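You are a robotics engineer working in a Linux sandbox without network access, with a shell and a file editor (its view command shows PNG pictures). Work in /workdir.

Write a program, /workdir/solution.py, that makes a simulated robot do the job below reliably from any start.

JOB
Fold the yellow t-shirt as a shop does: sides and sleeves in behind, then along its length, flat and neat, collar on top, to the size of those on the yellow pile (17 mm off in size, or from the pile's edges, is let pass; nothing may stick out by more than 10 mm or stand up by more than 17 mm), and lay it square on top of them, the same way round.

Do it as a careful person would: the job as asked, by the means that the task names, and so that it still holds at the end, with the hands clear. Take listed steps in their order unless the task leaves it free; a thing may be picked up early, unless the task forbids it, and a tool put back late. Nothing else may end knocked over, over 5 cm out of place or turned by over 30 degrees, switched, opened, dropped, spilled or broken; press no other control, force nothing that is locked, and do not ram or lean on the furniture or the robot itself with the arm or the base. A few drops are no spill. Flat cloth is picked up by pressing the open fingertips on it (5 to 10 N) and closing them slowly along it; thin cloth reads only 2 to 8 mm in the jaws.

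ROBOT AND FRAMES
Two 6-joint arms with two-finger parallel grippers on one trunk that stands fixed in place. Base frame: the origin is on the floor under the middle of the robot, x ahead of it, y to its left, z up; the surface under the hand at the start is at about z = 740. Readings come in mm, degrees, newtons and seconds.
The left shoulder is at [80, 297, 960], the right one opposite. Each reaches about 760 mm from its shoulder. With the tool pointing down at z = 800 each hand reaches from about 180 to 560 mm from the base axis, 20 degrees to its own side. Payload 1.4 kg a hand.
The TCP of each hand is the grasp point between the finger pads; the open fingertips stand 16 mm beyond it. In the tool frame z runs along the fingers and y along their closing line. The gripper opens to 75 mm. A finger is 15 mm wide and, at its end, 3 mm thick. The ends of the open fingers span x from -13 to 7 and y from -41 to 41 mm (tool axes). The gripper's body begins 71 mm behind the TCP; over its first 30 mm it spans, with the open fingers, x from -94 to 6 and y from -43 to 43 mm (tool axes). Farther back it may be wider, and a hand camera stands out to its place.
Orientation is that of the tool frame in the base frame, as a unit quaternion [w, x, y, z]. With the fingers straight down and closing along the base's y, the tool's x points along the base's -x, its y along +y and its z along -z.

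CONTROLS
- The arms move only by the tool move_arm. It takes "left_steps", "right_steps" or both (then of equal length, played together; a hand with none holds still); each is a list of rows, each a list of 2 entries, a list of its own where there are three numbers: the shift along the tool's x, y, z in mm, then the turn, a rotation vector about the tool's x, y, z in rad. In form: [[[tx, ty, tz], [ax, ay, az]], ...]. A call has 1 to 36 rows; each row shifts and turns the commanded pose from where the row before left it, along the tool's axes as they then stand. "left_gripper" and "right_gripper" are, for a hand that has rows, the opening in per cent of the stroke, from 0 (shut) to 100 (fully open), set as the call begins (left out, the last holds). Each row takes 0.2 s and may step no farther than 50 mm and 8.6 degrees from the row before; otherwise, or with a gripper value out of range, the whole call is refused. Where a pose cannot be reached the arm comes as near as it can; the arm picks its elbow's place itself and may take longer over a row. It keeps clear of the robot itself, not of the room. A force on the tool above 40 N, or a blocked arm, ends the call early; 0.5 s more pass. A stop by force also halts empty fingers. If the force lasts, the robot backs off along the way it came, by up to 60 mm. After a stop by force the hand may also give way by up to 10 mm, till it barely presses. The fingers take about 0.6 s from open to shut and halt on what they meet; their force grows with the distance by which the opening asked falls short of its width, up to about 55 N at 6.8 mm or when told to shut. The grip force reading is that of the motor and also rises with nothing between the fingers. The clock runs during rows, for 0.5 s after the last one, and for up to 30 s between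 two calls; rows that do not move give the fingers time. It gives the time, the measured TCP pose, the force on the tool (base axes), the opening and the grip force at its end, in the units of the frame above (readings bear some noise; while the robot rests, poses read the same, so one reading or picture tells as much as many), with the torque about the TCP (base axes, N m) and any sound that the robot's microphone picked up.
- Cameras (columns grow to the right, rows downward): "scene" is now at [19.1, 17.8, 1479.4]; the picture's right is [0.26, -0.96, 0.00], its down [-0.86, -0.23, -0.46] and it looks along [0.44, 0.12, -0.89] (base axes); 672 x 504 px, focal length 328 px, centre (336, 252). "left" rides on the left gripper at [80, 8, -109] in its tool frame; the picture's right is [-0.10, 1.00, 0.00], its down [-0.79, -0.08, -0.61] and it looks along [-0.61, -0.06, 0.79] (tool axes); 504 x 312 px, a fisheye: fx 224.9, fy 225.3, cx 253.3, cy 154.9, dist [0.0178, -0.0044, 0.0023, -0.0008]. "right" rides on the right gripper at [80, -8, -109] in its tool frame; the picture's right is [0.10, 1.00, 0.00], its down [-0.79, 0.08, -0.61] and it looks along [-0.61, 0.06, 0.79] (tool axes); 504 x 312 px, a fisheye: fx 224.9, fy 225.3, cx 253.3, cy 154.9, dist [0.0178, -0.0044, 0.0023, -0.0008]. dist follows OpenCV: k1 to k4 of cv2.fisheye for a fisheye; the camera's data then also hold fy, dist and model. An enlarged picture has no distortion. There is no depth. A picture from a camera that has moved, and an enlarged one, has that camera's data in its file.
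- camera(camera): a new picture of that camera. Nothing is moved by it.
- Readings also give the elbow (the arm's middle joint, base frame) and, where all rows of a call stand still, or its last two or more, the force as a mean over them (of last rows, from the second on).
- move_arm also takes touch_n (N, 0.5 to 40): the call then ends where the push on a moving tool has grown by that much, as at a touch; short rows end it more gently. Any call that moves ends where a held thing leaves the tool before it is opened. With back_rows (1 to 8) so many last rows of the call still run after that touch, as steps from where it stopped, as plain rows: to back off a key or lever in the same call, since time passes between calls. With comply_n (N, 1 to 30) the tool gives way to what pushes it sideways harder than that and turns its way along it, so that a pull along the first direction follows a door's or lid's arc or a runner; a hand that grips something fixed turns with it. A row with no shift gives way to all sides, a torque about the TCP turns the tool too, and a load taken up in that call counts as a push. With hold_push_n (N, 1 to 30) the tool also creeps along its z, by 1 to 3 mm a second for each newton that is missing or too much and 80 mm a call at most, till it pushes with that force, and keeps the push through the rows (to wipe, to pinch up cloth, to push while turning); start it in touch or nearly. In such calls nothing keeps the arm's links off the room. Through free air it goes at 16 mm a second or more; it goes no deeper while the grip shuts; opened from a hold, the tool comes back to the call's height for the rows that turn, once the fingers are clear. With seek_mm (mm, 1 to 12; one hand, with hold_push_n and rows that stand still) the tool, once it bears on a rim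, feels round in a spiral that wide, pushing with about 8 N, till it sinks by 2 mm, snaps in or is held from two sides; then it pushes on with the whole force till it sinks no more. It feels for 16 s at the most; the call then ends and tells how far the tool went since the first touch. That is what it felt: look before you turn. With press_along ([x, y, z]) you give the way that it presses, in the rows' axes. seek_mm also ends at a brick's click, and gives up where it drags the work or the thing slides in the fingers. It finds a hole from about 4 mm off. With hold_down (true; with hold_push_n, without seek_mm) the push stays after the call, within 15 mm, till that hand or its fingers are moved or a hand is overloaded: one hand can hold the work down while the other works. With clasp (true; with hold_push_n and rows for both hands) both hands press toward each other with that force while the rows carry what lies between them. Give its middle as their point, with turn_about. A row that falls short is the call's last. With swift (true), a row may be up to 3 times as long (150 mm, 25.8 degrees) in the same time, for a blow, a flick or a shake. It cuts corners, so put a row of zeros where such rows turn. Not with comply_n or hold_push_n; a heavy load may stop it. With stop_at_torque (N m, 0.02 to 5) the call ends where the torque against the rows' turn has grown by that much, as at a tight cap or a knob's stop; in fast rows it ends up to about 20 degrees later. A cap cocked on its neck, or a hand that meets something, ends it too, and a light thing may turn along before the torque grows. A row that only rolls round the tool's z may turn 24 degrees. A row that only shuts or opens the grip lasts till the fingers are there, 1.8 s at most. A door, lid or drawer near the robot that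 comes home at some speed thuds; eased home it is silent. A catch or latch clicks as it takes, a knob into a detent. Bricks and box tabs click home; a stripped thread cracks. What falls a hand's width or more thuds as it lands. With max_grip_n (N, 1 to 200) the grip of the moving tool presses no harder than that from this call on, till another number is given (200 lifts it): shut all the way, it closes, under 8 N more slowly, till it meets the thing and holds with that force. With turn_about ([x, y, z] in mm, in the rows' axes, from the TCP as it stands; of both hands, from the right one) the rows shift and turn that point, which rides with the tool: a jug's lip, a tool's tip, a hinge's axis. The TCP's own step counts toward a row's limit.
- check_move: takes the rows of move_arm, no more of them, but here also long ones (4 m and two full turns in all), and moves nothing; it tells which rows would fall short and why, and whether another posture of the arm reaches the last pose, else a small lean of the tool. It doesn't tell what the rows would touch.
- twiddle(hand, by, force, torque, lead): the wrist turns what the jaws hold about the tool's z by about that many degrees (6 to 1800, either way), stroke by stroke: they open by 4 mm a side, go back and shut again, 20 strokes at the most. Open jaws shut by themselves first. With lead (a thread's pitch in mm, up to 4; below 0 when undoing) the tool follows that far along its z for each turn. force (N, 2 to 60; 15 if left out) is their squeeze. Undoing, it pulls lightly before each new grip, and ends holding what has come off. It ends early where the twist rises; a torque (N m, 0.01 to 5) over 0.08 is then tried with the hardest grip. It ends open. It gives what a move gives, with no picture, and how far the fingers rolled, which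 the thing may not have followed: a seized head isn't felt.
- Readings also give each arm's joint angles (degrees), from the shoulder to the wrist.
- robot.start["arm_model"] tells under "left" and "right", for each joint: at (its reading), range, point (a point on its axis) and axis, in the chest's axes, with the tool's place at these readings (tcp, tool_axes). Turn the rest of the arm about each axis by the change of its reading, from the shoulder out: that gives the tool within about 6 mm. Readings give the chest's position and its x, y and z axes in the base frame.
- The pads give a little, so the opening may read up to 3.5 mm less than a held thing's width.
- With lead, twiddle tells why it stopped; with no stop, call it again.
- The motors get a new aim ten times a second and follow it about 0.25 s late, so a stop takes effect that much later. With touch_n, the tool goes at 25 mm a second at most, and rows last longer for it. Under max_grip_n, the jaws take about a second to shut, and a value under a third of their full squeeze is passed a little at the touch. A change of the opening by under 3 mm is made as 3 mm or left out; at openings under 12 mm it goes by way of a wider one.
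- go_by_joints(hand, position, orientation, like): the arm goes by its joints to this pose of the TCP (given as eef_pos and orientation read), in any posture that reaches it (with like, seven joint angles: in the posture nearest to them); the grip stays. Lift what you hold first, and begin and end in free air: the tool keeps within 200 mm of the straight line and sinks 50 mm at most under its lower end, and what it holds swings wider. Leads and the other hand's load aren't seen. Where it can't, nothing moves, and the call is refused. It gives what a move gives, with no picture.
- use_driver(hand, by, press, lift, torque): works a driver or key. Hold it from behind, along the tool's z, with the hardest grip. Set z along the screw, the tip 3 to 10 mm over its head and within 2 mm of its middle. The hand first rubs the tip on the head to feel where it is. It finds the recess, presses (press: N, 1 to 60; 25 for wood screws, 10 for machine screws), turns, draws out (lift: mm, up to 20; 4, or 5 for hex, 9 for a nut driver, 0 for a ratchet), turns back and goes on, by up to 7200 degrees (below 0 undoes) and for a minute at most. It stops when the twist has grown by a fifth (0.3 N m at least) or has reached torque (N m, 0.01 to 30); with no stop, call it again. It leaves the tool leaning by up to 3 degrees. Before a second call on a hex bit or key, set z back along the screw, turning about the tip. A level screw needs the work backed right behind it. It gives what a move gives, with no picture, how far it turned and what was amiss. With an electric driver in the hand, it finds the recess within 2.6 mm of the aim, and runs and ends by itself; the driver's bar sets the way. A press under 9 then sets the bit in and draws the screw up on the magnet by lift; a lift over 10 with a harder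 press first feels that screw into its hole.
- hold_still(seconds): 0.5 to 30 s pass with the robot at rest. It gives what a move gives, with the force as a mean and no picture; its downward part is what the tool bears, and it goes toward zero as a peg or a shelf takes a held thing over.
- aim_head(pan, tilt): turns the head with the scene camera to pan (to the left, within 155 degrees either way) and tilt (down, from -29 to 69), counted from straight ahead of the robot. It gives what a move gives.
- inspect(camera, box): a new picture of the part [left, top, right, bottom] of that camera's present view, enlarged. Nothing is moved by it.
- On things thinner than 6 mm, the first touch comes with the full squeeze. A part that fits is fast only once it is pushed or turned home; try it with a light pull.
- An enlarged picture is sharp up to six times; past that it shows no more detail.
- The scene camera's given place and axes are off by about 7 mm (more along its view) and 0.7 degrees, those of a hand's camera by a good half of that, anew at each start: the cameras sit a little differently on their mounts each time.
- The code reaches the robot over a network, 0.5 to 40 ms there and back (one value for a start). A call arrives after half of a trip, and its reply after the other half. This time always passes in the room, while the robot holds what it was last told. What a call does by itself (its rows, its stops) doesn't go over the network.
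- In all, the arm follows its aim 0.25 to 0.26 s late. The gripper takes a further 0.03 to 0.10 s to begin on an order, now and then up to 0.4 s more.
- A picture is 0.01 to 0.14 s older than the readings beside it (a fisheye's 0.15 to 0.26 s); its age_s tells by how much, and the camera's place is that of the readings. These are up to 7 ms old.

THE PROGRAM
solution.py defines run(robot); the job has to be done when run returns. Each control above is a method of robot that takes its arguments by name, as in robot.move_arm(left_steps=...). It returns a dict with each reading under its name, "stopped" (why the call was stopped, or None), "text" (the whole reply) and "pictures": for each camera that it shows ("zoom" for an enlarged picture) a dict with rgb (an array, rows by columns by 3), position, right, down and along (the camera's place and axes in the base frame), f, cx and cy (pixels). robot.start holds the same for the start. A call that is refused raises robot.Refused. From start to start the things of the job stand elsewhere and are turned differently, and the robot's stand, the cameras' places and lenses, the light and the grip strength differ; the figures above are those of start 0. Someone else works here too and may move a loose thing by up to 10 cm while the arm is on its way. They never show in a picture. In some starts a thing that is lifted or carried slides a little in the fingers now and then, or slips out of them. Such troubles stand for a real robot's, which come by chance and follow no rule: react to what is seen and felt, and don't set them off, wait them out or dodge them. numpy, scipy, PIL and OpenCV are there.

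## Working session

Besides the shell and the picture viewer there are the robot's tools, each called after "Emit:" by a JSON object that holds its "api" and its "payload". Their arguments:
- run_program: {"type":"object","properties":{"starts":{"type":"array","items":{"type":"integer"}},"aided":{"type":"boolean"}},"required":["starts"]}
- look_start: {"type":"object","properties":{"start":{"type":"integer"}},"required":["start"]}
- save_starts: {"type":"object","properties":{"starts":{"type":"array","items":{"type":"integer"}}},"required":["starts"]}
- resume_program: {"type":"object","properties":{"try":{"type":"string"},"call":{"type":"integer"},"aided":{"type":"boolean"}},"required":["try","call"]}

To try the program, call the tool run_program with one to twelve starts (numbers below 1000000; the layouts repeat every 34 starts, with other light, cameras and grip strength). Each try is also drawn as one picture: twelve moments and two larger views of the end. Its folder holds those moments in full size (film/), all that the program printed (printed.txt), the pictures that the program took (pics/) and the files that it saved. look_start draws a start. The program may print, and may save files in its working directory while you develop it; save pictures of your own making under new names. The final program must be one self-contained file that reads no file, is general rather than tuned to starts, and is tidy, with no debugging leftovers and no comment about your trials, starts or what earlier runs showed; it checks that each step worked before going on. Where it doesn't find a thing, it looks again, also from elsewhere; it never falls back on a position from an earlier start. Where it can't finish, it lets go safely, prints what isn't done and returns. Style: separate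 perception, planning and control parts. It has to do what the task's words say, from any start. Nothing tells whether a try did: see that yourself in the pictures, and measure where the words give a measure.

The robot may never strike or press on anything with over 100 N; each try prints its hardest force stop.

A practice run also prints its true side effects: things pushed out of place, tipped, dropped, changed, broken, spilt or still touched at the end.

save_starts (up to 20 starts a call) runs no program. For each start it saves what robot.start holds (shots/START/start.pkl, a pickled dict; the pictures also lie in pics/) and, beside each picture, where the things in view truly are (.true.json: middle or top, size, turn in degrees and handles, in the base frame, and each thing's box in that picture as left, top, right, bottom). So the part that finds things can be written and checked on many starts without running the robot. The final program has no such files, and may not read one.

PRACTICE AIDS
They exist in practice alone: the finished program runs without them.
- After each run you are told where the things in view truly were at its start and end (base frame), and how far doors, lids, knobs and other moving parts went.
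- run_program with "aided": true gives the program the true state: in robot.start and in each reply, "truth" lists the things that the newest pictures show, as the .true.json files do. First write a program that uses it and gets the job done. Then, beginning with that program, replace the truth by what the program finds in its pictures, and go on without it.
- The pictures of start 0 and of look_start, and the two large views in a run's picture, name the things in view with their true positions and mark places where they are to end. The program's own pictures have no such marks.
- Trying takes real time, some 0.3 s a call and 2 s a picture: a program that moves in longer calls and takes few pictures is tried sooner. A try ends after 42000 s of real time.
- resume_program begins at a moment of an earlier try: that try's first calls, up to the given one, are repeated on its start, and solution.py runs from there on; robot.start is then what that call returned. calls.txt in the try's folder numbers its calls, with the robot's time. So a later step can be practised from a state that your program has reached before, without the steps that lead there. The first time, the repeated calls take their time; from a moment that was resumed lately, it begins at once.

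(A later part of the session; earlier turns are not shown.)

```bash
cd /workdir/dev; cat job2.py p9.py; cat mk.sh; cat /tmp/fk.sh
```

```text
PARK = {"left": Goal(np.array([150.0, 540, 1000]), 70, 10, slack=1), "right": Goal(np.array([90.0, -540, 1000]), -82, 10, slack=1)}
def above(xy, z=0.0): return np.r_[xy, TABLE_Z + z]
def wrap(degrees): return (degrees + 180) % 360 - 180
def between(a, b, shift, turn, length=432):
    mid = a.at(length / 2, 0) + shift * (b.at(length / 2, 0) - a.at(length / 2, 0))
    return centred(mid, a.angle + turn * (b.angle - a.angle), length)
def half_outline(hem, shoulder):
    """face down, with the flap on the +v side folded in"""
    return np.vstack([[(0, hem), (418, shoulder)], OUTLINE[OUTLINE[:, 1] < 80][:-1], [(0, -164.5)]])

PILE_HALF = np.array([108.0, 91.0])
PILE_RADIUS = 80.0

@dataclass
class Push:
    """A steady push on an edge of the pile (0 to 3), off its middle by the offset. The fields may be arrays."""
    edge: int
    length: float
    offset: float

    def slide(self, middle, angle, share=1.0):
        """The pile's middle (as a complex number) and angle after this share of the push; it slides along an arc."""
        done = self.length * share
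        turn = -self.offset / PILE_RADIUS ** 2 * done
        return (middle + np.exp(1j * (np.radians(angle + 90 * self.edge) + turn / 2)) * done * np.sinc(turn / 2 / np.pi),
                angle + np.degrees(turn))

    def contact(self, middle, angle, share, back=0.0):
        """Where the fingertips then are, and the way that they push (complex numbers)."""
        middle, angle = self.slide(middle, angle, share)
        way = np.exp(1j * np.radians(angle + 90 * self.edge))
        return middle + way * (1j * self.offset - PILE_HALF[self.edge % 2] - 9 - back), way

    def roomy(self, middle, angle, base, nearer):
        """Whether a hand that doesn't lean over the pile has the reach and the room for it, roughly."""
        fine = np.abs(self.offset) < PILE_HALF[1 - self.edge % 2] - 36
        for share, back in ((0.0, PUSH_START), (1.0, 0)):
            tip, way = self.contact(middle, angle, share, back)
            reach, bent = np.abs(tip - base), way / (tip - base) * np.abs(tip - base)
            fine = fine & (reach < 485 + 100 * np.maximum(bent.real, 0) + 80 * np.abs(bent.imag)) & (reach > 190)
            for corner in (tip - way * (130 + 55j), tip - way * (130 - 55j)):
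                fine = fine & ((corner.real > PLATE[1, 0] + 10) | (np.abs(corner.imag) > PLATE[1, 1] + 10))
        return fine & (np.real(self.slide(middle, angle)[0]) > np.minimum(np.real(middle), 340) - nearer)

    def goal(self, frame, stance, share, back=0.0, z=9.0):
        """The hand's goal; its stance is forehand (1) or backhand (-1), and a tilt."""
        middle = complex(*frame.at(PILE_HALF[0], 0))
        tip, _ = self.contact(middle, frame.angle, share, back)
        heading = wrap(frame.angle + 90 * (self.edge + 1 - stance[0])) + self.slide(middle, frame.angle, share)[1] - frame.angle
        return Goal(above((tip.real, tip.imag), z), heading, 26 * stance[0], stance[1], slack=0.05)

    def stance(self, chain, frame):
        """The best stance in which the hand doesn't lean over the pile, or None."""
        rated = []
        for side in (1, -1):
            start = self.goal(frame, (side, 0), 0)
            outward = np.sign((start.tip - chain.points[0])[:2] @ direction(start.heading + 90))
            for tilt in (0, 11, 22):
                q, least = None, 90.0
                for share, back in ((0, PUSH_START), (0.5, 0), (1, 0)):
                    goal = self.goal(frame, (side, outward * tilt), share, back)
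                    q, _ = chain.solve(goal, q)
                    got = chain.goal(q, goal.heading)
                    fits = np.linalg.norm(got.tip - goal.tip) < 2 and abs(got.tilt - goal.tilt) < 5 and abs(got.heading - goal.heading) < 7
                    least = min(least, got.lean * side if fits else -90)
                rated.append((min(least, 18) - 0.7 * tilt, least, (side, outward * tilt)))
                if least > 10: break
        return max((r for r in rated if r[1] > -4), default=[None])[-1]

PUSH_START = 22.0
def plan_push(chain, frame, miss, nearer=10):
    """The first of the one or two pushes that best bring the miss down, with its stance; None if none is worth it."""
    options = Push(*(a.ravel() for a in np.meshgrid(np.arange(4), np.r_[20:100:11, 112:330:16], np.linspace(-70, 70, 15))))
    effort = 8 + 0.05 * options.length + 6 * (options.edge % 2 == 0)
    base, middle = complex(*chain.points[0, :2]), complex(*frame.at(PILE_HALF[0], 0))
    first = np.nonzero(options.roomy(middle, frame.angle, base, nearer))[0]
    halfway = [a[first, None] for a in options.slide(middle, frame.angle)]
    then = np.where(options.roomy(*halfway, base, nearer), effort + miss(*options.slide(*halfway)), np.inf).min(1)
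    cost = effort[first] + np.minimum(miss(*halfway)[:, 0], then + 12)
    for i in np.argsort(cost)[:40]:
        if cost[i] > miss(middle, frame.angle) - 8:
            break
        push = Push(*(a[first[i]] for a in astuple(options)))
        stance = push.stance(chain, frame)
        if stance:
            return push, stance
    return None

def tow_legs(S, got, held, length, Q, top=320, hem_u=185):
    lean = {"left": 35, "right": 0}
    middle = np.mean([got[h][0] for h in got])
    def pair(xy, angle, z, slack=0.5):
        F = Frame(xy, angle)
        return {h: Goal(above(F.at(got[h][0] - middle, got[h][1] + 3 * np.sign(got[h][1])), z), angle + 90, lean[h], slack=slack) for h in HANDS}
    up, back = PILE_Z - TABLE_Z, Q.angle - 180
    tow = hem_u - (held - top) - 30
    entry = Q.at(265, 45)
    start = S.at(middle, 0)
    rest = held - hem_u
    end = 224 - (length - held) - 4
    return [[pair(start - S.u * 8, S.angle, 50), pair(start + 0.25 * (entry - start) - S.u * 40, S.angle, 200),
             pair(entry, S.angle + 0.7 * (back - S.angle), up + top), pair(Q.at(210, 0), back, up + top)],
            [pair(Q.at(tow, 0), back, up + top)], [pair(Q.at(-8, 0), back, up + rest)],
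            [pair(Q.at(end * np.sin(a) - 8 * np.cos(a), 0), back, up + 30 + (rest - 30) * np.cos(a) * (1 - 0.1 * np.sin(2 * a))) for a in np.radians([20, 40, 60, 78, 90])]]

class Job:
    def __init__(self, robot):
        self.robot, self.m = robot, Motion(robot)
        robot.aim_head(pan=-10, tilt=60)
        self.scene = None
    def zoom(self, poly, z=750):
        px = self.scene.project(np.c_[poly, np.full(len(poly), z)])
        mid, half = (px.max(0) + px.min(0)) / 2, ((px.max(0) - px.min(0)) / 2 / (4, 3)).max() * np.array([4, 3])
        half = np.minimum(half, (336, 252)); mid = np.clip(mid, half, (672, 504) - half)
        r = self.robot.inspect(camera="scene", box=[int(x) for x in np.r_[mid - half, mid + half]])
        for t in r.get("truth", []):
            if "own_corners" in t: note(f"  TRUTH top {t['top_z']} own {t['own_corners']} neck {t.get('neck')} corners {t['corners']}".replace(".0", ""))
            elif "folded" in t["name"]: note(f"  SLAB {t['centre']} {t['yaw'] + 90} tilt {t['tilt']}".replace(".0", ""))
        return Camera(r["pictures"]["zoom"])
    def look(self, poly=None, z=CLOTH_Z):
        self.m.travel(PARK)
        if poly is None:
            self.scene = Camera(self.robot.camera(camera="scene")["pictures"]["scene"])
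        self.view = View([self.scene] if poly is None else [self.zoom(poly)], z)
        return self.view
    def calibrate(self, hands, field, z=CLOTH_Z):
        for h in hands:
            cam = Camera(self.robot.camera(camera=h)["pictures"][h]); a = self.m.arms[h]
            a.learn_fingers(cam); a.learn_place(cam, self.view.grid, field, z)
    def cost(self, hand, goals):
        q, total = None, 0.0
        for goal in goals:
            q, miss = self.m.chains[hand].solve(goal, q); total += miss
        return total
    def best(self, hand, ways):
        costs = [self.cost(hand, way) for way in ways]; note(f"  costs {hand} {np.round(costs).astype(int)}")
        return ways[int(np.argmin(costs))]
    def press(self, goals, harder=0):
        m = self.m
        out = {h: (g.tip - m.chains[h].points[0]) * (1, 1, 0) for h, g in goals.items()}
        reach = {h: np.linalg.norm(o) for h, o in out.items()}
        down = {h: -UP - out[h] / reach[h] * 0.004 * max(reach[h] - 470, 0) for h in goals}
        depth = {h: np.interp(reach[h], (200, 350, 560), (8, 13, 17)) + harder for h in goals}
        m.glide([goals, {h: g.but(down[h] * depth[h]) for h, g in goals.items()}], step=12)
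        for _ in range(2):
            more = {h: depth[h] - (m.arms[h].tip[2] - m.arms[h].goal.tip[2]) for h in goals}
            more = {h: m.arms[h].goal.but(down[h] * d) for h, d in more.items() if d > 4}
            if more: note("  deeper " + str(list(more))); m.glide([more], step=12)
        state(m, "press", goals)
    def pinch(self, goals, field, opening=40, z=CLOTH_Z):
        m = self.m
        m.travel({h: g.but(UP * 70) for h, g in goals.items()}, opening)
        if field is not None: self.calibrate(goals, field, z)
        m.glide([{h: g.but(UP * 28) for h, g in goals.items()}], step=15)
        todo = dict(goals)
        for attempt in range(3):
            self.press(todo, 2 * attempt)
            m.grip(todo, 0, max_grip_n=40)
            note("  landed " + str({h: ((m.arms[h].tip - goals[h].tip).round(1), m.arms[h].opening) for h in todo}))
            todo = {h: g for h, g in todo.items() if m.arms[h].opening < 0.8}
            if not todo: return True
            note("  MISSED " + str(list(todo)))
            m.glide([{h: g.but(UP * 22) for h, g in todo.items()}], step=15)
            m.grip(todo, opening + 10 * attempt + 10)
        return False
    def release(self, ways, opening=40, sweep=None):
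        m = self.m
        state(m, "laid", ways)
        m.grip(ways, opening)
        route = [{h: m.arms[h].goal.but(sweep[h] * s + UP * sweep[h][2] * (1 - s)) for h in ways} for s in (0.15, 1)] if sweep else [{h: m.arms[h].goal for h in ways}]
        m.glide(route[:2 * bool(sweep)] + [{h: route[-1][h].but(w, slack=0.5) for h, w in ways.items()}], step=20)
    def turn(self, shape, F1, field):
        m = self.m; F0 = shape.frame
        frames = [between(F0, F1, min(1, 1.8 * s), s) for s in np.linspace(0, 1, 7)]
        def way(heading, uv, lean):
            return [Goal(above(F.at(*uv), 10 if i else 2), heading + F.angle - F0.angle, lean, slack=0.6 if i else 0) for i, F in enumerate(frames)]
        chosen = {}
        for h, holds, lean in (("left", [(30, 135)], 5), ("right", [(362, -165), (325, -205), (280, -185), (230, -135)], 20)):
            for hold in holds:
                uv = F0.local(shape.at(*hold))
                chosen[h] = self.best(h, [way(x, uv, lean)[::3] for x in range(-60, 141, 20)])
                if self.cost(h, chosen[h]) < 25: break
            note(f"  hold {h} {hold} heading {chosen[h][0].heading}")
        self.pinch({h: w[0] for h, w in chosen.items()}, field)
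        ways = {h: way(w[0].heading, F0.local(m.arms[h].tip[:2]), w[0].lean) for h, w in chosen.items()}
        m.glide([{h: w[0].but(UP * 10) for h, w in ways.items()}] + [{h: w[i] for h, w in ways.items()} for i in range(1, len(frames))], step=25)
        self.release({h: UP * 55 for h in ways})
    def flip(self, shape, G, hem, shoulder, field, taut=10, top=340):
        m = self.m; F = shape.frame
        spots = {"left": (26, -hem), "right": (394, -shoulder)}
        g = {h: Goal(above(shape.at(*spots[h]), 2), F.angle + 180, 12) for h in HANDS}
        self.pinch(g, field)
        span = np.linalg.norm((m.arms["left"].tip - m.arms["right"].tip)[:2]) + taut
        end = {"left": np.array([26, hem * 0.96]), "right": np.array([26 + span, shoulder * 0.97])}
        def line(back, z, slack=1.0):
            return {h: Goal(above(G.at(end[h][0], end[h][1] - back), z), G.angle + 180, 12, slack=slack) for h in HANDS}
        first = {h: g[h].but(np.r_[F.v * 20, 60], slack=.5) for h in HANDS}
        m.glide([first, line(335, top)], step=35)
        state(m, "top"); self.zoom(rect(G, -60, 500, 330), 900)
        m.glide([line(250, 235), line(45, 38), line(0, 14, .5)], step=25)
        self.release({h: np.r_[G.v * 12, 55] for h in g})
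    def fold_over(self, shape, edge, field, margin=20, sweep_z=12, opening=36):
        """fold the near flap over so that its edge comes to v = edge(u)"""
        m = self.m; F = shape.frame
        inside = {"left": 30, "right": margin}
        rim = {"left": (16, -164.5), "right": (329, -255)}
        g = {h: Goal(above(shape.at(*rim[h]) + F.v * (inside[h] - opening / 2), 2), F.angle + 180, 8) for h in HANDS}
        self.pinch(g, field, opening)
        got = {h: F.local(m.arms[h].tip[:2]) for h in g}; note(f"  got {got}")
        def arc(a, z=None):
            goals = {}
            for h in HANDS:
                u = got[h][0]; r = edge(u) - got[h][1]
                v = edge(u) - r * np.cos(a) - {"left": 14, "right": 16}[h] * a / np.pi
                goals[h] = replace(g[h], tip=above(F.at(u, v), z if z is not None else 8 + 0.8 * r * np.sin(a) + 22 * a / np.pi), slack=.4)
            return goals
        m.glide([arc(a) for a in np.radians([25, 55, 90, 125, 155, 175])] + [arc(np.pi, 18)], step=22)
        self.release({h: np.r_[F.v * 12, 50] for h in g}, 24, {"left": np.r_[F.v * 30, -5], "right": np.r_[F.v * 50, sweep_z - 18]})
    def push(self, Q, push, stance):
        m = self.m; arm = m.arms["right"]
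        middle, angle = push.slide(complex(*Q.at(108, 0)), Q.angle)
        note(f"  push {push.edge} {push.length:.0f} {push.offset:.0f} stance {stance[0]} {stance[1]:.0f} from {Q.at(108, 0)} {Q.angle:.1f} to {middle:.0f} {angle:.1f}")
        opening = np.interp(abs(stance[1]), (0, 11, 22), (60, 44, 28)); opening = min(opening, 2 * (PILE_HALF[1 - push.edge % 2] - 14 - abs(push.offset)))
        rise = (opening / 2 + 3) * abs(np.sin(np.radians(stance[1])))
        start = push.goal(Q, stance, 0, PUSH_START, rise)
        m.travel({"right": start.but(UP * 85)}, opening)
        m.glide([{"right": start.but(UP * 28)}], step=20)
        self.press({"right": start}, -3)
        if arm.tip[2] > start.tip[2] + 18:
            note("  BLOCKED"); m.glide([{"right": start.but(UP * 90)}]); return Q
        arm.learn_touch(start.tip[2])
        m.glide([{"right": start.but(UP * 6)}] + [{"right": push.goal(Q, stance, s, 0, rise + 7)} for s in np.linspace(0, 1, int(push.length / 20) + 2)], step=16)
        state(m, "pushed", ["right"])
        m.glide([{"right": push.goal(Q, stance, 1, 22, 16)}, {"right": push.goal(Q, stance, 1, 40, 95).but(slack=0.5)}], step=25)
        return centred((middle.real, middle.imag), angle, 216)
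    def tow_fold(self, S, length, corners, Q, field, inside=26, top=320, hem_u=185, sweep_z=26, opening=40):
        m = self.m
        lean = {"left": 35, "right": 0}
        g = {h: Goal(above(S.at(corners[h][0] - inside + opening / 2, corners[h][1]), 2), S.angle + 90, lean[h], slack=0.05) for h in HANDS}
        self.pinch(g, field, opening, 748)
        got = {h: S.local(m.arms[h].tip[:2]) for h in g}; note(f"  got {got}")
        held = np.mean([corners[h][0] for h in g]) - inside + 4
        for name, leg in zip(("lifted", "towed", "stood", "turned"), tow_legs(S, got, held, length, Q, top, hem_u)):
            m.glide(leg, step=23); state(m, name); self.zoom(rect(Q, -100, 450, 260), 830)
        self.release({h: np.r_[Q.u * 12, 50] for h in g}, 26, {h: np.r_[Q.u * 45, sweep_z - 30] for h in g})

def near(middle, angle, room=(0, 0, 0), pull=0.0):
    def miss(at, turned):
        off = np.abs([np.real(at) - middle[0], np.imag(at) - middle[1], 2 * (turned - angle)])
        return np.sqrt(sum(np.maximum(o - r, 0) ** 2 for o, r in zip(off, np.array(room) * (1, 1, 2)))) + pull * np.sqrt((off ** 2).sum(0))
    return miss

def workplace(strip):
    """How far a place of the pile is from one where both hands can lay the strip on it."""
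    def miss(at, angle):
        corner = at + np.exp(1j * np.radians(angle)) * complex(*PILE_HALF)
        local = np.abs((corner - complex(*strip.at(215, 0))) / complex(*strip.u) + 0j)
        corner = (corner - complex(*strip.at(215, 0))) / complex(*strip.u)
        gap = np.hypot(np.maximum(np.abs(corner.real) - 215, 0), np.maximum(np.abs(corner.imag) - 95, 0))
        beyond = [305 - np.real(at), np.real(at) - 450, -265 - np.imag(at), 2 * (3 - angle), 2 * (angle - 28), 2 * (62 - gap)]
        return np.sqrt(sum(np.maximum(b, 0) ** 2 for b in beyond)) + 0.12 * np.hypot(np.abs(at - (375 - 240j)), 3 * (angle - 18))
    return miss

def run(robot):
    J = Job(robot); m = J.m
    view = J.look(); F, share = find_flat_shirt(view)
    Q, share = find_pile(view, F.at(*OUTLINE.T))
    def shape_of(F, outline, name):
        view = J.look(rect(F, -60, 500, 300)); mask = view.blob(rect(F, 0, 400))
        s = Shape(view.contour(mask), F, outline)
        note(f"{name}: shift {F.local(s.frame.origin)} {s.frame.angle - F.angle:.1f} share {s.share:.2f} strain {s.strain:.1f}")
        keep(name, view, s.frame, [s.at(*along_outline(outline, 10).T)])
        return s, mask, view.grid.distance(mask)
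    s, mask, field = shape_of(F, OUTLINE, "0")
    T = centred((490, 165), -88, 432)
    J.turn(s, T, field)
    s, mask, field = shape_of(T, OUTLINE, "1")
    hem, shoulder = 86, 97
    G = centred((510, 175), -115, 432)
    J.flip(s, G, hem, shoulder, field, taut=[8, 16][VAR // 4 % 2])
    s, mask, field = shape_of(G, half_outline(hem, shoulder), "2")
    F = s.frame
    u, v = side_edge(J.view, mask, F, 1, (10, 400)); line = line_fit(u, v); note(f"  far edge {v[::43]}")
    J.fold_over(s, lambda u: np.polyval(line, u) - np.interp(u, (0, 400), (172, 190)), field, margin=[18, 26][VAR % 2], sweep_z=[10, 16][VAR // 2 % 2])
    strip = rect(F, 0, 430, 110)
    def pile(Q, other):
        J.look(rect(Q, -120, 350, 220))
        Q, share = find_pile(J.view, other); note(f"PILE {Q.at(114.5, 0)} {Q.angle:.1f} share {share:.2f}"); return Q
    home = Q = pile(Q, strip)
    miss = workplace(F)
    for attempt in range(3):
        plan = plan_push(m.chains["right"], Q, miss)
        if plan is None: break
        Q = pile(J.push(Q, *plan), strip)
    view = J.look(rect(F, -60, 500, 250), 748); mask = view.blob(rect(F, 0, 400)) & (view.grid.fill(rect(Q, -25, 240, 125)) == 0)
    S = square_up(view, mask, F, 440)
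    (ul, vl), (ur, vr) = side_edge(view, mask, S, 1, (10, 400)), side_edge(view, mask, S, -1, (10, 400))
    ev, eu = end_edge(view, mask, S, 1, (-85, 85)); length = np.percentile(eu, 95)
    corners = {h: (np.interp(v, ev, eu), v) for h, v in (("left", np.median(vr[-40:-10]) + 17), ("right", np.median(vl[-40:-10]) - 17))}
    note(f"3: shift {F.local(S.origin)} {S.angle - F.angle:.1f} left {vl[::43]} right {vr[::43]} length {length} corners {np.array(list(corners.values())).ravel()}")
    keep("3", view, S, [rect(S, 0, 428)], u=(-40, 470), v=(-140, 140))
    S = Frame(S.origin, wrap(S.angle))
    J.tow_fold(S, length, corners, Q, view.grid.distance(mask), inside=[26, 34][VAR // 3 % 2], top=[320, 260][VAR // 6 % 2])
    view = J.look(rect(Q, -100, 330, 200), 790)
    keep("4", view, Q, [rect(Q, 0, 229)], z=792, u=(-60, 300), v=(-180, 180))
    miss = near(home.at(108, 0), home.angle)
    for attempt in range(2):
        plan = plan_push(m.chains["right"], Q, miss, 60)
        if plan is None: break
        Q = J.push(Q, *plan)
        view = J.look(rect(Q, -100, 330, 200), 790)
        keep("5", view, Q, [rect(Q, 0, 229)], z=792, u=(-60, 300), v=(-180, 180))
    state(m, "end")
#!/bin/sh
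cd /workdir/dev; cat head.py per.py kin.py ctl.py dbg.py "$@" > ../solution.py; python3 -m py_compile ../solution.py
#!/bin/sh
cd /workdir/dev
for s in "$@"; do echo "== $s"; python3 fake.py $s 2>&1 | tail -3; grep -E "hard|heading |travel|SHORT| push " /tmp/fake_start$s/log.txt | grep -vE " 7[012][0-9]\.\]| 6[0-9][0-9]\.\]" | cut -c1-200; done
```

```bash
cd /workdir/dev; cat tops.py zs.py viz.py; ls ../runs | head -80; ls ../runs/011_start39 ../runs/011_start39/pics; cat job1.py | sed -n 95,182p; cat p8.py
```

```text
import sys,glob,os,numpy as np,cv2
from viz import sheet
from PIL import Image
# tops.py RUN names(comma) width [starts]
runs=sorted(glob.glob(f'/workdir/runs/{sys.argv[1]}_start*'),key=lambda p:int(p.split('start')[-1].split('_')[0]))
if len(sys.argv)>4: runs=[r for r in runs if r.split('start')[-1] in sys.argv[4].split(',')]
names=sys.argv[2].split(','); w=int(sys.argv[3]); ims=[]
runs=[r for r in runs if any(os.path.exists(f'{r}/top_{n}.png') for n in names)]
for r in runs:
    for n in names:
        f=f'{r}/top_{n}.png'
        i=np.array(Image.open(f).convert('RGB')) if os.path.exists(f) else np.zeros((560,560,3),np.uint8)
        i=cv2.resize(i,(w,int(w*i.shape[0]/i.shape[1])),interpolation=cv2.INTER_AREA); cv2.putText(i,r.split('start')[-1]+':'+n,(3,14),0,.5,(255,255,255),2); cv2.putText(i,r.split('start')[-1]+':'+n,(3,14),0,.5,(0,0,0),1); ims.append(i)
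cols=max(1,1700//w//len(names))*len(names)
sheet(ims,'/tmp/a.png',cols)
import sys,glob,numpy as np,cv2
from viz import sheet
from PIL import Image
# zs.py RUN starts indices width cols [pattern]
ims=[];w=int(sys.argv[4]);pat=sys.argv[6] if len(sys.argv)>6 else 'pics/*zoom.png'
for s in sys.argv[2].split(','):
    fs=sorted(glob.glob(f'/workdir/runs/{sys.argv[1]}_start{s}*/{pat}'))
    for k in sys.argv[3].split(','):
        i=np.array(Image.open(fs[int(k)]).convert('RGB')); i=cv2.resize(i,(w,w*i.shape[0]//i.shape[1]),interpolation=cv2.INTER_AREA)
        cv2.putText(i,f'{s}:{k}',(3,14),0,.5,(255,255,255),2); cv2.putText(i,f'{s}:{k}',(3,14),0,.5,(0,0,0),1); ims.append(i)
sheet(ims,'/tmp/a.png',int(sys.argv[5]))
import numpy as np, cv2, json, glob, os, sys
from PIL import Image
def load(p):
    d=json.load(open(p.replace('.png','.json'))); d={k:(np.array(v) if isinstance(v,list) else v) for k,v in d.items()}
    d['rgb']=np.array(Image.open(p).convert('RGB')); return d
def project(c,P):
    d=np.asarray(P,float)-c['position']; x,y,z=d@c['right'],d@c['down'],d@c['along']
    if c.get('model')=='fisheye':
        r=np.hypot(x,y)+1e-9; th=np.arctan2(r,z); k=c['dist']; td=th*(1+k[0]*th**2+k[1]*th**4+k[2]*th**6+k[3]*th**8)
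        return np.stack([c['cx']+c['f']*td*x/r,c['cy']+c['fy']*td*y/r],-1)
    return np.stack([c['cx']+c['f']*x/z,c['cy']+c['f']*y/z],-1)
def top(c,x0=100,x1=900,y0=-700,y1=600,z=742,s=1.0,grid=True):
    X,Y=np.meshgrid(np.arange(x1,x0,-s),np.arange(y1,y0,-s),indexing='ij')
    uv=project(c,np.stack([X,Y,np.full_like(X,z)],-1)).astype(np.float32)
    im=cv2.remap(c['rgb'],uv[...,0]-.5,uv[...,1]-.5,cv2.INTER_LINEAR)
    if grid:
        for x in range(-200,1300,100):
            for y in range(-1000,1000,100):
                cv2.drawMarker(im,(int((y1-y)/s),int((x1-x)/s)),(0,0,255),cv2.MARKER_CROSS,7)
            cv2.putText(im,str(x),(0,int((x1-x)/s)),0,.4,(0,0,255))
        for y in range(-1000,1000,100): cv2.putText(im,str(y),(int((y1-y)/s),10),0,.4,(0,0,255))
    return im
def sheet(ims,out,cols=3,w=None):
    ims=[np.array(Image.open(i).convert('RGB')) if isinstance(i,str) else i for i in ims]
    if w: ims=[cv2.resize(i,(w,int(i.shape[0]*w/i.shape[1])),interpolation=cv2.INTER_AREA) for i in ims]
    W=max(i.shape[1] for i in ims);H=max(i.shape[0] for i in ims);rows=(len(ims)+cols-1)//cols
    S=np.zeros((rows*H,cols*W,3),np.uint8)
    for k,i in enumerate(ims): S[k//cols*H:k//cols*H+i.shape[0],k%cols*W:k%cols*W+i.shape[1]]=i
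    Image.fromarray(S).save(out)
def last(): return sorted(glob.glob('/workdir/runs/*'),key=lambda p:int(os.path.basename(p).split('_')[0]))[-1]
if __name__=='__main__':
    # viz.py run pattern cols width [from to]
    run=last() if sys.argv[1]=='last' else glob.glob('/workdir/runs/'+sys.argv[1]+'*')[0]
    fs=sorted(glob.glob(run+'/'+sys.argv[2])); fs=[f for f in fs if '/000_' not in f]
    if len(sys.argv)>5: fs=eval('fs['+sys.argv[5]+']')
    ims=[]
    for f in fs:
        i=np.array(Image.open(f).convert('RGB')); cv2.putText(i,os.path.basename(f)[:-4],(4,18),0,.6,(255,255,0),2); ims.append(i)
    sheet(ims,'/tmp/a.png',int(sys.argv[3]),int(sys.argv[4])); print(len(fs))
def ray(c,u,v):
    x=(u-c['cx'])/c['f']; y=(v-c['cy'])/c.get('fy',c['f'])
    if c.get('model')=='fisheye':
        td=np.hypot(x,y); th=td; k=c['dist']
        for _ in range(8): th=td/(1+k[0]*th**2+k[1]*th**4+k[2]*th**6+k[3]*th**8)
        d=np.array([x/td*np.sin(th),y/td*np.sin(th),np.cos(th)])
    else: d=np.array([x,y,1.])
    d=d[0]*c['right']+d[1]*c['down']+d[2]*c['along']; return d/np.linalg.norm(d)
def tri(obs):
    A=np.zeros((3,3));b=np.zeros(3)
    for c,u,v in obs:
        d=ray(c,u,v);M=np.eye(3)-np.outer(d,d);A+=M;b+=M@c['position']
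    return np.linalg.solve(A,b)
def onplane(c,u,v,z):
    d=ray(c,u,v); return c['position']+d*(z-c['position'][2])/d[2]
002_start1
004_start0
005_start0
006_start25
006_start26
006_start33
007_start0
007_start1
007_start2
007_start3
007_start4
007_start6
007_start7
007_start8
008_start1
008_start105
008_start142
008_start181
008_start227
008_start242
008_start303
008_start334
008_start347
008_start407
008_start43
008_start80
009_start0
009_start1
009_start2
010_start0
010_start115
010_start162
010_start190
010_start209
010_start256
010_start296
010_start316
010_start342
010_start404
010_start61
010_start85
011_start0
011_start113
011_start150
011_start187
011_start224
011_start261
011_start298
011_start335
011_start371
011_start376
011_start39
011_start76
012_start0
012_start12
012_start13
012_start16
012_start20
012_start30
012_start5
012_start6
013_start0
013_start113
013_start150
013_start187
013_start225
013_start261
013_start299
013_start336
013_start372
013_start376
013_start39
013_start76
../runs/011_start39:
calls.txt
film
film.png
log.txt
pics
printed.txt
solution.py
top_0.png
top_1.png
top_2.png
top_3.png
top_4.png
top_5.png

../runs/011_start39/pics:
000_left.json
000_left.png
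000_right.json
000_right.png
000_scene.json
000_scene.png
004_scene.json
004_scene.png
006_zoom.json
006_zoom.png
009_left.json
009_left.png
010_right.json
010_right.png
021_zoom.json
021_zoom.png
024_left.json
024_left.png
025_right.json
025_right.png
031_zoom.json
031_zoom.png
038_zoom.json
038_zoom.png
041_left.json
041_left.png
042_right.json
042_right.png
055_zoom.json
055_zoom.png
058_left.json
058_left.png
059_right.json
059_right.png
066_zoom.json
066_zoom.png
068_zoom.json
068_zoom.png
075_zoom.json
075_zoom.png
079_right.json
079_right.png
085_zoom.json
085_zoom.png
087_zoom.json
087_zoom.png
089_zoom.json
089_zoom.png
094_zoom.json
094_zoom.png
        span = np.linalg.norm((m.arms["left"].tip - m.arms["right"].tip)[:2]) + 4
        end = {"left": G.at(26, hem * 0.96), "right": G.at(26 + span, shoulder * 0.97)}
        def line(x_left, x_right, z, slack=1.0):
            left = end["left"] + G.v * (x_left - end["left"][0]) / G.v[0]
            way = np.array([x_right - x_left, -np.sqrt(span ** 2 - (x_right - x_left) ** 2)])
            return {h: Goal(above(left + way * (h == "right"), z), bearing(way) + turn[h], 12, slack=slack) for h in HANDS}
        xl, xr = end["left"][0], end["right"][0]
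        first = {h: g[h].but(np.r_[F.v * 20, 60], slack=.5) for h in HANDS}
        m.glide([first, line(232, 250, 340)], step=35)
        state(m, "top"); self.zoom(rect(G, -60, 500, 330), 900)
        m.glide([line(245, 350, 235), line(xl - 45, xr - 45, 38), line(xl, xr, 14, .5)], step=25)
        self.release({h: np.r_[G.v * 12, 55] for h in g})
    def fold_over(self, shape, edge, style, field):
        """fold the near flap over so that its edge comes to v = edge(u)"""
        m = self.m; F = shape.frame
        spots = {"left": (16, -150), "right": (324, -239)}
        turn = {"across": {"left": 0, "right": 180}, "along": {"left": 90, "right": 90}}[style]
        lean = {"across": 8, "along": -12}[style]
        g = {h: Goal(above(shape.at(*spots[h]), 2), F.angle + turn[h], lean) for h in HANDS}
        self.pinch(g, field)
        got = {h: F.local(m.arms[h].tip[:2]) for h in g}; note(f"  got {got}")
        def arc(a, z=None):
            goals = {}
            for h in HANDS:
                u = got[h][0]; r = edge(u) - got[h][1]
                v = edge(u) - r * np.cos(a) - {"left": 14, "right": 18}[h] * a / np.pi
                goals[h] = replace(g[h], tip=above(F.at(u, v), z if z is not None else 8 + 0.8 * r * np.sin(a) + 22 * a / np.pi), slack=.4)
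            return goals
        m.glide([arc(a) for a in np.radians([25, 55, 90, 125, 155, 175])] + [arc(np.pi, 20)], step=22)
        self.release({h: np.r_[F.v * 18, 50] for h in g})
    def fold_length(self, F, collar, width, style, field, keep_len=232):
        m = self.m
        if style == "one":
            g = {"right": Goal(above(F.at(collar - 26, 0), 2), F.angle + 90, 20)}
        else:
            g = {"left": Goal(above(F.at(collar - 38, width / 2 - 12), 2), F.angle + style[0], 30, slack=0.05),
                 "right": Goal(above(F.at(collar - 36, -width / 2 + 14), 2), F.angle + style[1], 20, slack=0.05)}
        self.pinch(g, field, z=748, opening=46)
        got = {h: F.local(m.arms[h].tip[:2]) for h in g}; note(f"  got {got}")
        fold = collar - keep_len - 6
        def arc(a, z=None):
            goals = {}
            for h in g:
                r = got[h][0] - fold
                goals[h] = replace(g[h], tip=above(F.at(fold + r * np.cos(a) + 22 * a / np.pi, got[h][1]), z if z is not None else 8 + 0.8 * r * np.sin(a) + 26 * a / np.pi), slack=.5)
            return goals
        m.glide([arc(a) for a in np.radians([15, 40, 65, 90])], step=25)
        state(m, "mid", g); self.zoom(rect(F, -60, 500, 250), 800)
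        m.glide([arc(a) for a in np.radians([115, 140, 160, 175])] + [arc(np.pi, 22)], step=22)
        self.zoom(rect(F, -100, 300, 200), 760)
        self.release({h: np.r_[-F.u * 25 + F.v * 8 * np.sign(got[h][1]), 50] for h in g})
        return Frame(F.at(fold + 6, 0), F.angle + 180)
    def drag(self, K, Q, field, lift=16, lead=360, bend=0.0):
        m = self.m
        spot = np.array([13.0, -80]); start, end = K.at(*spot), Q.at(*spot)
        pull = bearing(spot - (112, 0))
        a0, a1 = K.angle + pull, Q.angle + pull + bend
        entry = end - lead * direction(a1); d = np.linalg.norm(entry - start)
        ctrl = [start, start + 0.25 * d * direction(a0 - 25), entry - 0.2 * d * direction(a1 + 25), entry]
        t = np.linspace(0, 1, 12)[:, None]
        path = np.vstack([(1 - t) ** 3 * ctrl[0] + 3 * (1 - t) ** 2 * t * ctrl[1] + 3 * (1 - t) * t ** 2 * ctrl[2] + t ** 3 * ctrl[3], np.linspace(entry, end, 10)[1:]])
        angle, angles = K.angle, [K.angle]
        for a, b in zip(path, path[1:]):
            angle += np.degrees(np.linalg.norm(b - a) / 178 * np.sin(np.radians(bearing(b - a) - angle - pull))); angles.append(angle)
        note(f"  drag path {path[::4].round().tolist()} predicted angle error {angle - Q.angle:.1f}")
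        def height(p):
            out = np.linalg.norm(np.maximum(np.abs(Q.local(p) - (114.5, 0)) - (114.5, 94.5), 0))
            return 22 + (42 + lift - 22 + 10) * np.clip((170 - out) / 120, 0, 1)
        def way(heading):
            return [Goal(above(p, height(p) if i else 2), heading + (a - K.angle) * (0.8 if i else 0), 25, slack=0.7 if i else 0.02) for i, (p, a) in enumerate(zip(path, angles))]
        heading = self.best("right", [way(x)[::5] for x in range(20, 101, 20)])[0].heading
        goals = way(heading); note(f"  heading {heading} pull {a0:.0f}")
        self.pinch({"right": goals[0]}, field, z=755, opening=60)
        m.glide([{"right": goals[0].but(UP * 20)}] + [{"right": g} for g in goals[1:12]], step=25); self.zoom(rect(Q, -100, 500, 350))
        m.glide([{"right": g} for g in goals[12:17]], step=20); self.zoom(rect(Q, -100, 400, 250))
        m.glide([{"right": g} for g in goals[17:]] + [{"right": replace(goals[-1], tip=above(end, 50))}], step=15); self.zoom(rect(Q, -100, 330, 200))
        self.release({"right": np.r_[direction(a1) * 25, 50]}, 55)

def fit_box(view, mask, frame):
    """frame (origin in the middle of its near end), length and width of the rectangle that the cloth's edge follows"""
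    edge = view.contour(mask)
    (_, _, _) = cv2.minAreaRect(edge.astype(np.float32))
    local = frame.local(edge); lo, hi = np.percentile(local, 8, 0), np.percentile(local, 92, 0)
    def gaps(x):
        return (np.abs(Frame(x[:2], x[2]).local(edge)) - x[3:]).max(1)
    x = np.r_[frame.at(*(lo + hi) / 2), frame.angle, (hi - lo) / 2]
    for width in (10, 3): x = least_squares(gaps, x, loss="cauchy", f_scale=width, x_scale=[1, 1, .4, 1, 1]).x
    return Frame(x[:2] - x[3] * direction(x[2]), x[2]), 2 * x[3], 2 * x[4]

def run(robot):
    J = Job(robot); m = J.m
    view = J.look(); F, share = find_flat_shirt(view)
    top = max((t for t in J.truth if "own_corners" not in t and "shirt" in t["name"]), key=lambda t: t["centre"][2])
    Q = Frame(np.array(top["centre"][:2]) - 114.5 * direction(top["yaw"] + 90), top["yaw"] + 90); note(f"pile {Q.origin} {Q.angle}")
    def shape_of(F, outline, name):
        view = J.look(rect(F, -60, 500, 300)); mask = view.blob(rect(F, 0, 400))
        s = Shape(view.contour(mask), F, outline)
        note(f"{name}: shift {F.local(s.frame.origin)} {s.frame.angle - F.angle:.1f} share {s.share:.2f} strain {s.strain:.1f}")
        keep(name, view, s.frame, [s.at(*along_outline(outline, 10).T)])
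        return s, mask, view.grid.distance(mask)
    s, mask, field = shape_of(F, OUTLINE, "0")
    T = centred(475, 160, -68)
    J.turn(s, T, field)
    s, mask, field = shape_of(T, OUTLINE, "1")
    hem, shoulder = [82, 88][VAR % 2], 97
    G = centred(465, 85, -73)
    J.flip(s, G, hem, shoulder, field)
    s, mask, field = shape_of(G, half_outline(hem, shoulder), "2")
    F = s.frame
    u, v = side_edge(J.view, mask, F, 1, (10, 400)); line = line_fit(u, v); note(f"  far edge {v[::43]}")
    J.fold_over(s, lambda u: np.polyval(line, u) - np.interp(u, (0, 400), (2 * hem * 0.96, 190)), ["across", "along"][VAR // 2 % 2], field)
    view = J.look(rect(F, -60, 500, 300), 748); mask = view.blob(rect(F, 0, 400))
    F3 = square_up(view, mask, F, 440)
    (ul, vl), (ur, vr) = side_edge(view, mask, F3, 1, (10, 400)), side_edge(view, mask, F3, -1, (10, 400))
    collar = np.percentile(end_edge(view, mask, F3, 1, (-70, 70))[1], 95)
    note(f"3: shift {F.local(F3.origin)} {F3.angle - F.angle:.1f} left {vl[::43]} right {vr[::43]} collar {collar}")
    keep("3", view, F3, [rect(F3, 0, 418)])
    K = J.fold_length(F3, collar, np.median((vl - vr)[-40:]), [(30, 90), (30, 180), "one"][VAR % 3], view.grid.distance(mask))
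    view = J.look(rect(K, -100, 350, 220), 754); mask = view.blob(rect(K, 0, 200))
    K2, length, width = fit_box(view, mask, K)
    note(f"4: shift {K.local(K2.origin)} {K2.angle - K.angle:.1f} size {length:.0f} {width:.0f}")
    keep("4", view, K2, [rect(K2, 0, 229)], z=760, u=(-60, 300), v=(-180, 180))
    J.drag(K2, Q, view.grid.distance(mask), lift=[16, 35][VAR // 6 % 2])
    view = J.look(rect(Q, -100, 330, 200), 790)
    keep("5", view, Q, [rect(Q, 0, 229)], z=795, u=(-60, 300), v=(-180, 180))
    state(m, "end")
```

View /workdir/start0/pics/000_scene.png

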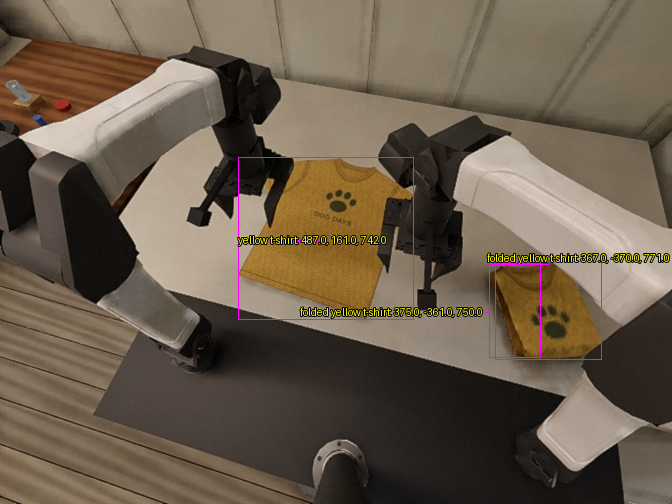

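```bash
cd /workdir/dev; python3 tops.py 011 4,5 280; cp /tmp/a.png /tmp/b.png; python3 tops.py 013 3 140
```

```text
(no output)
```

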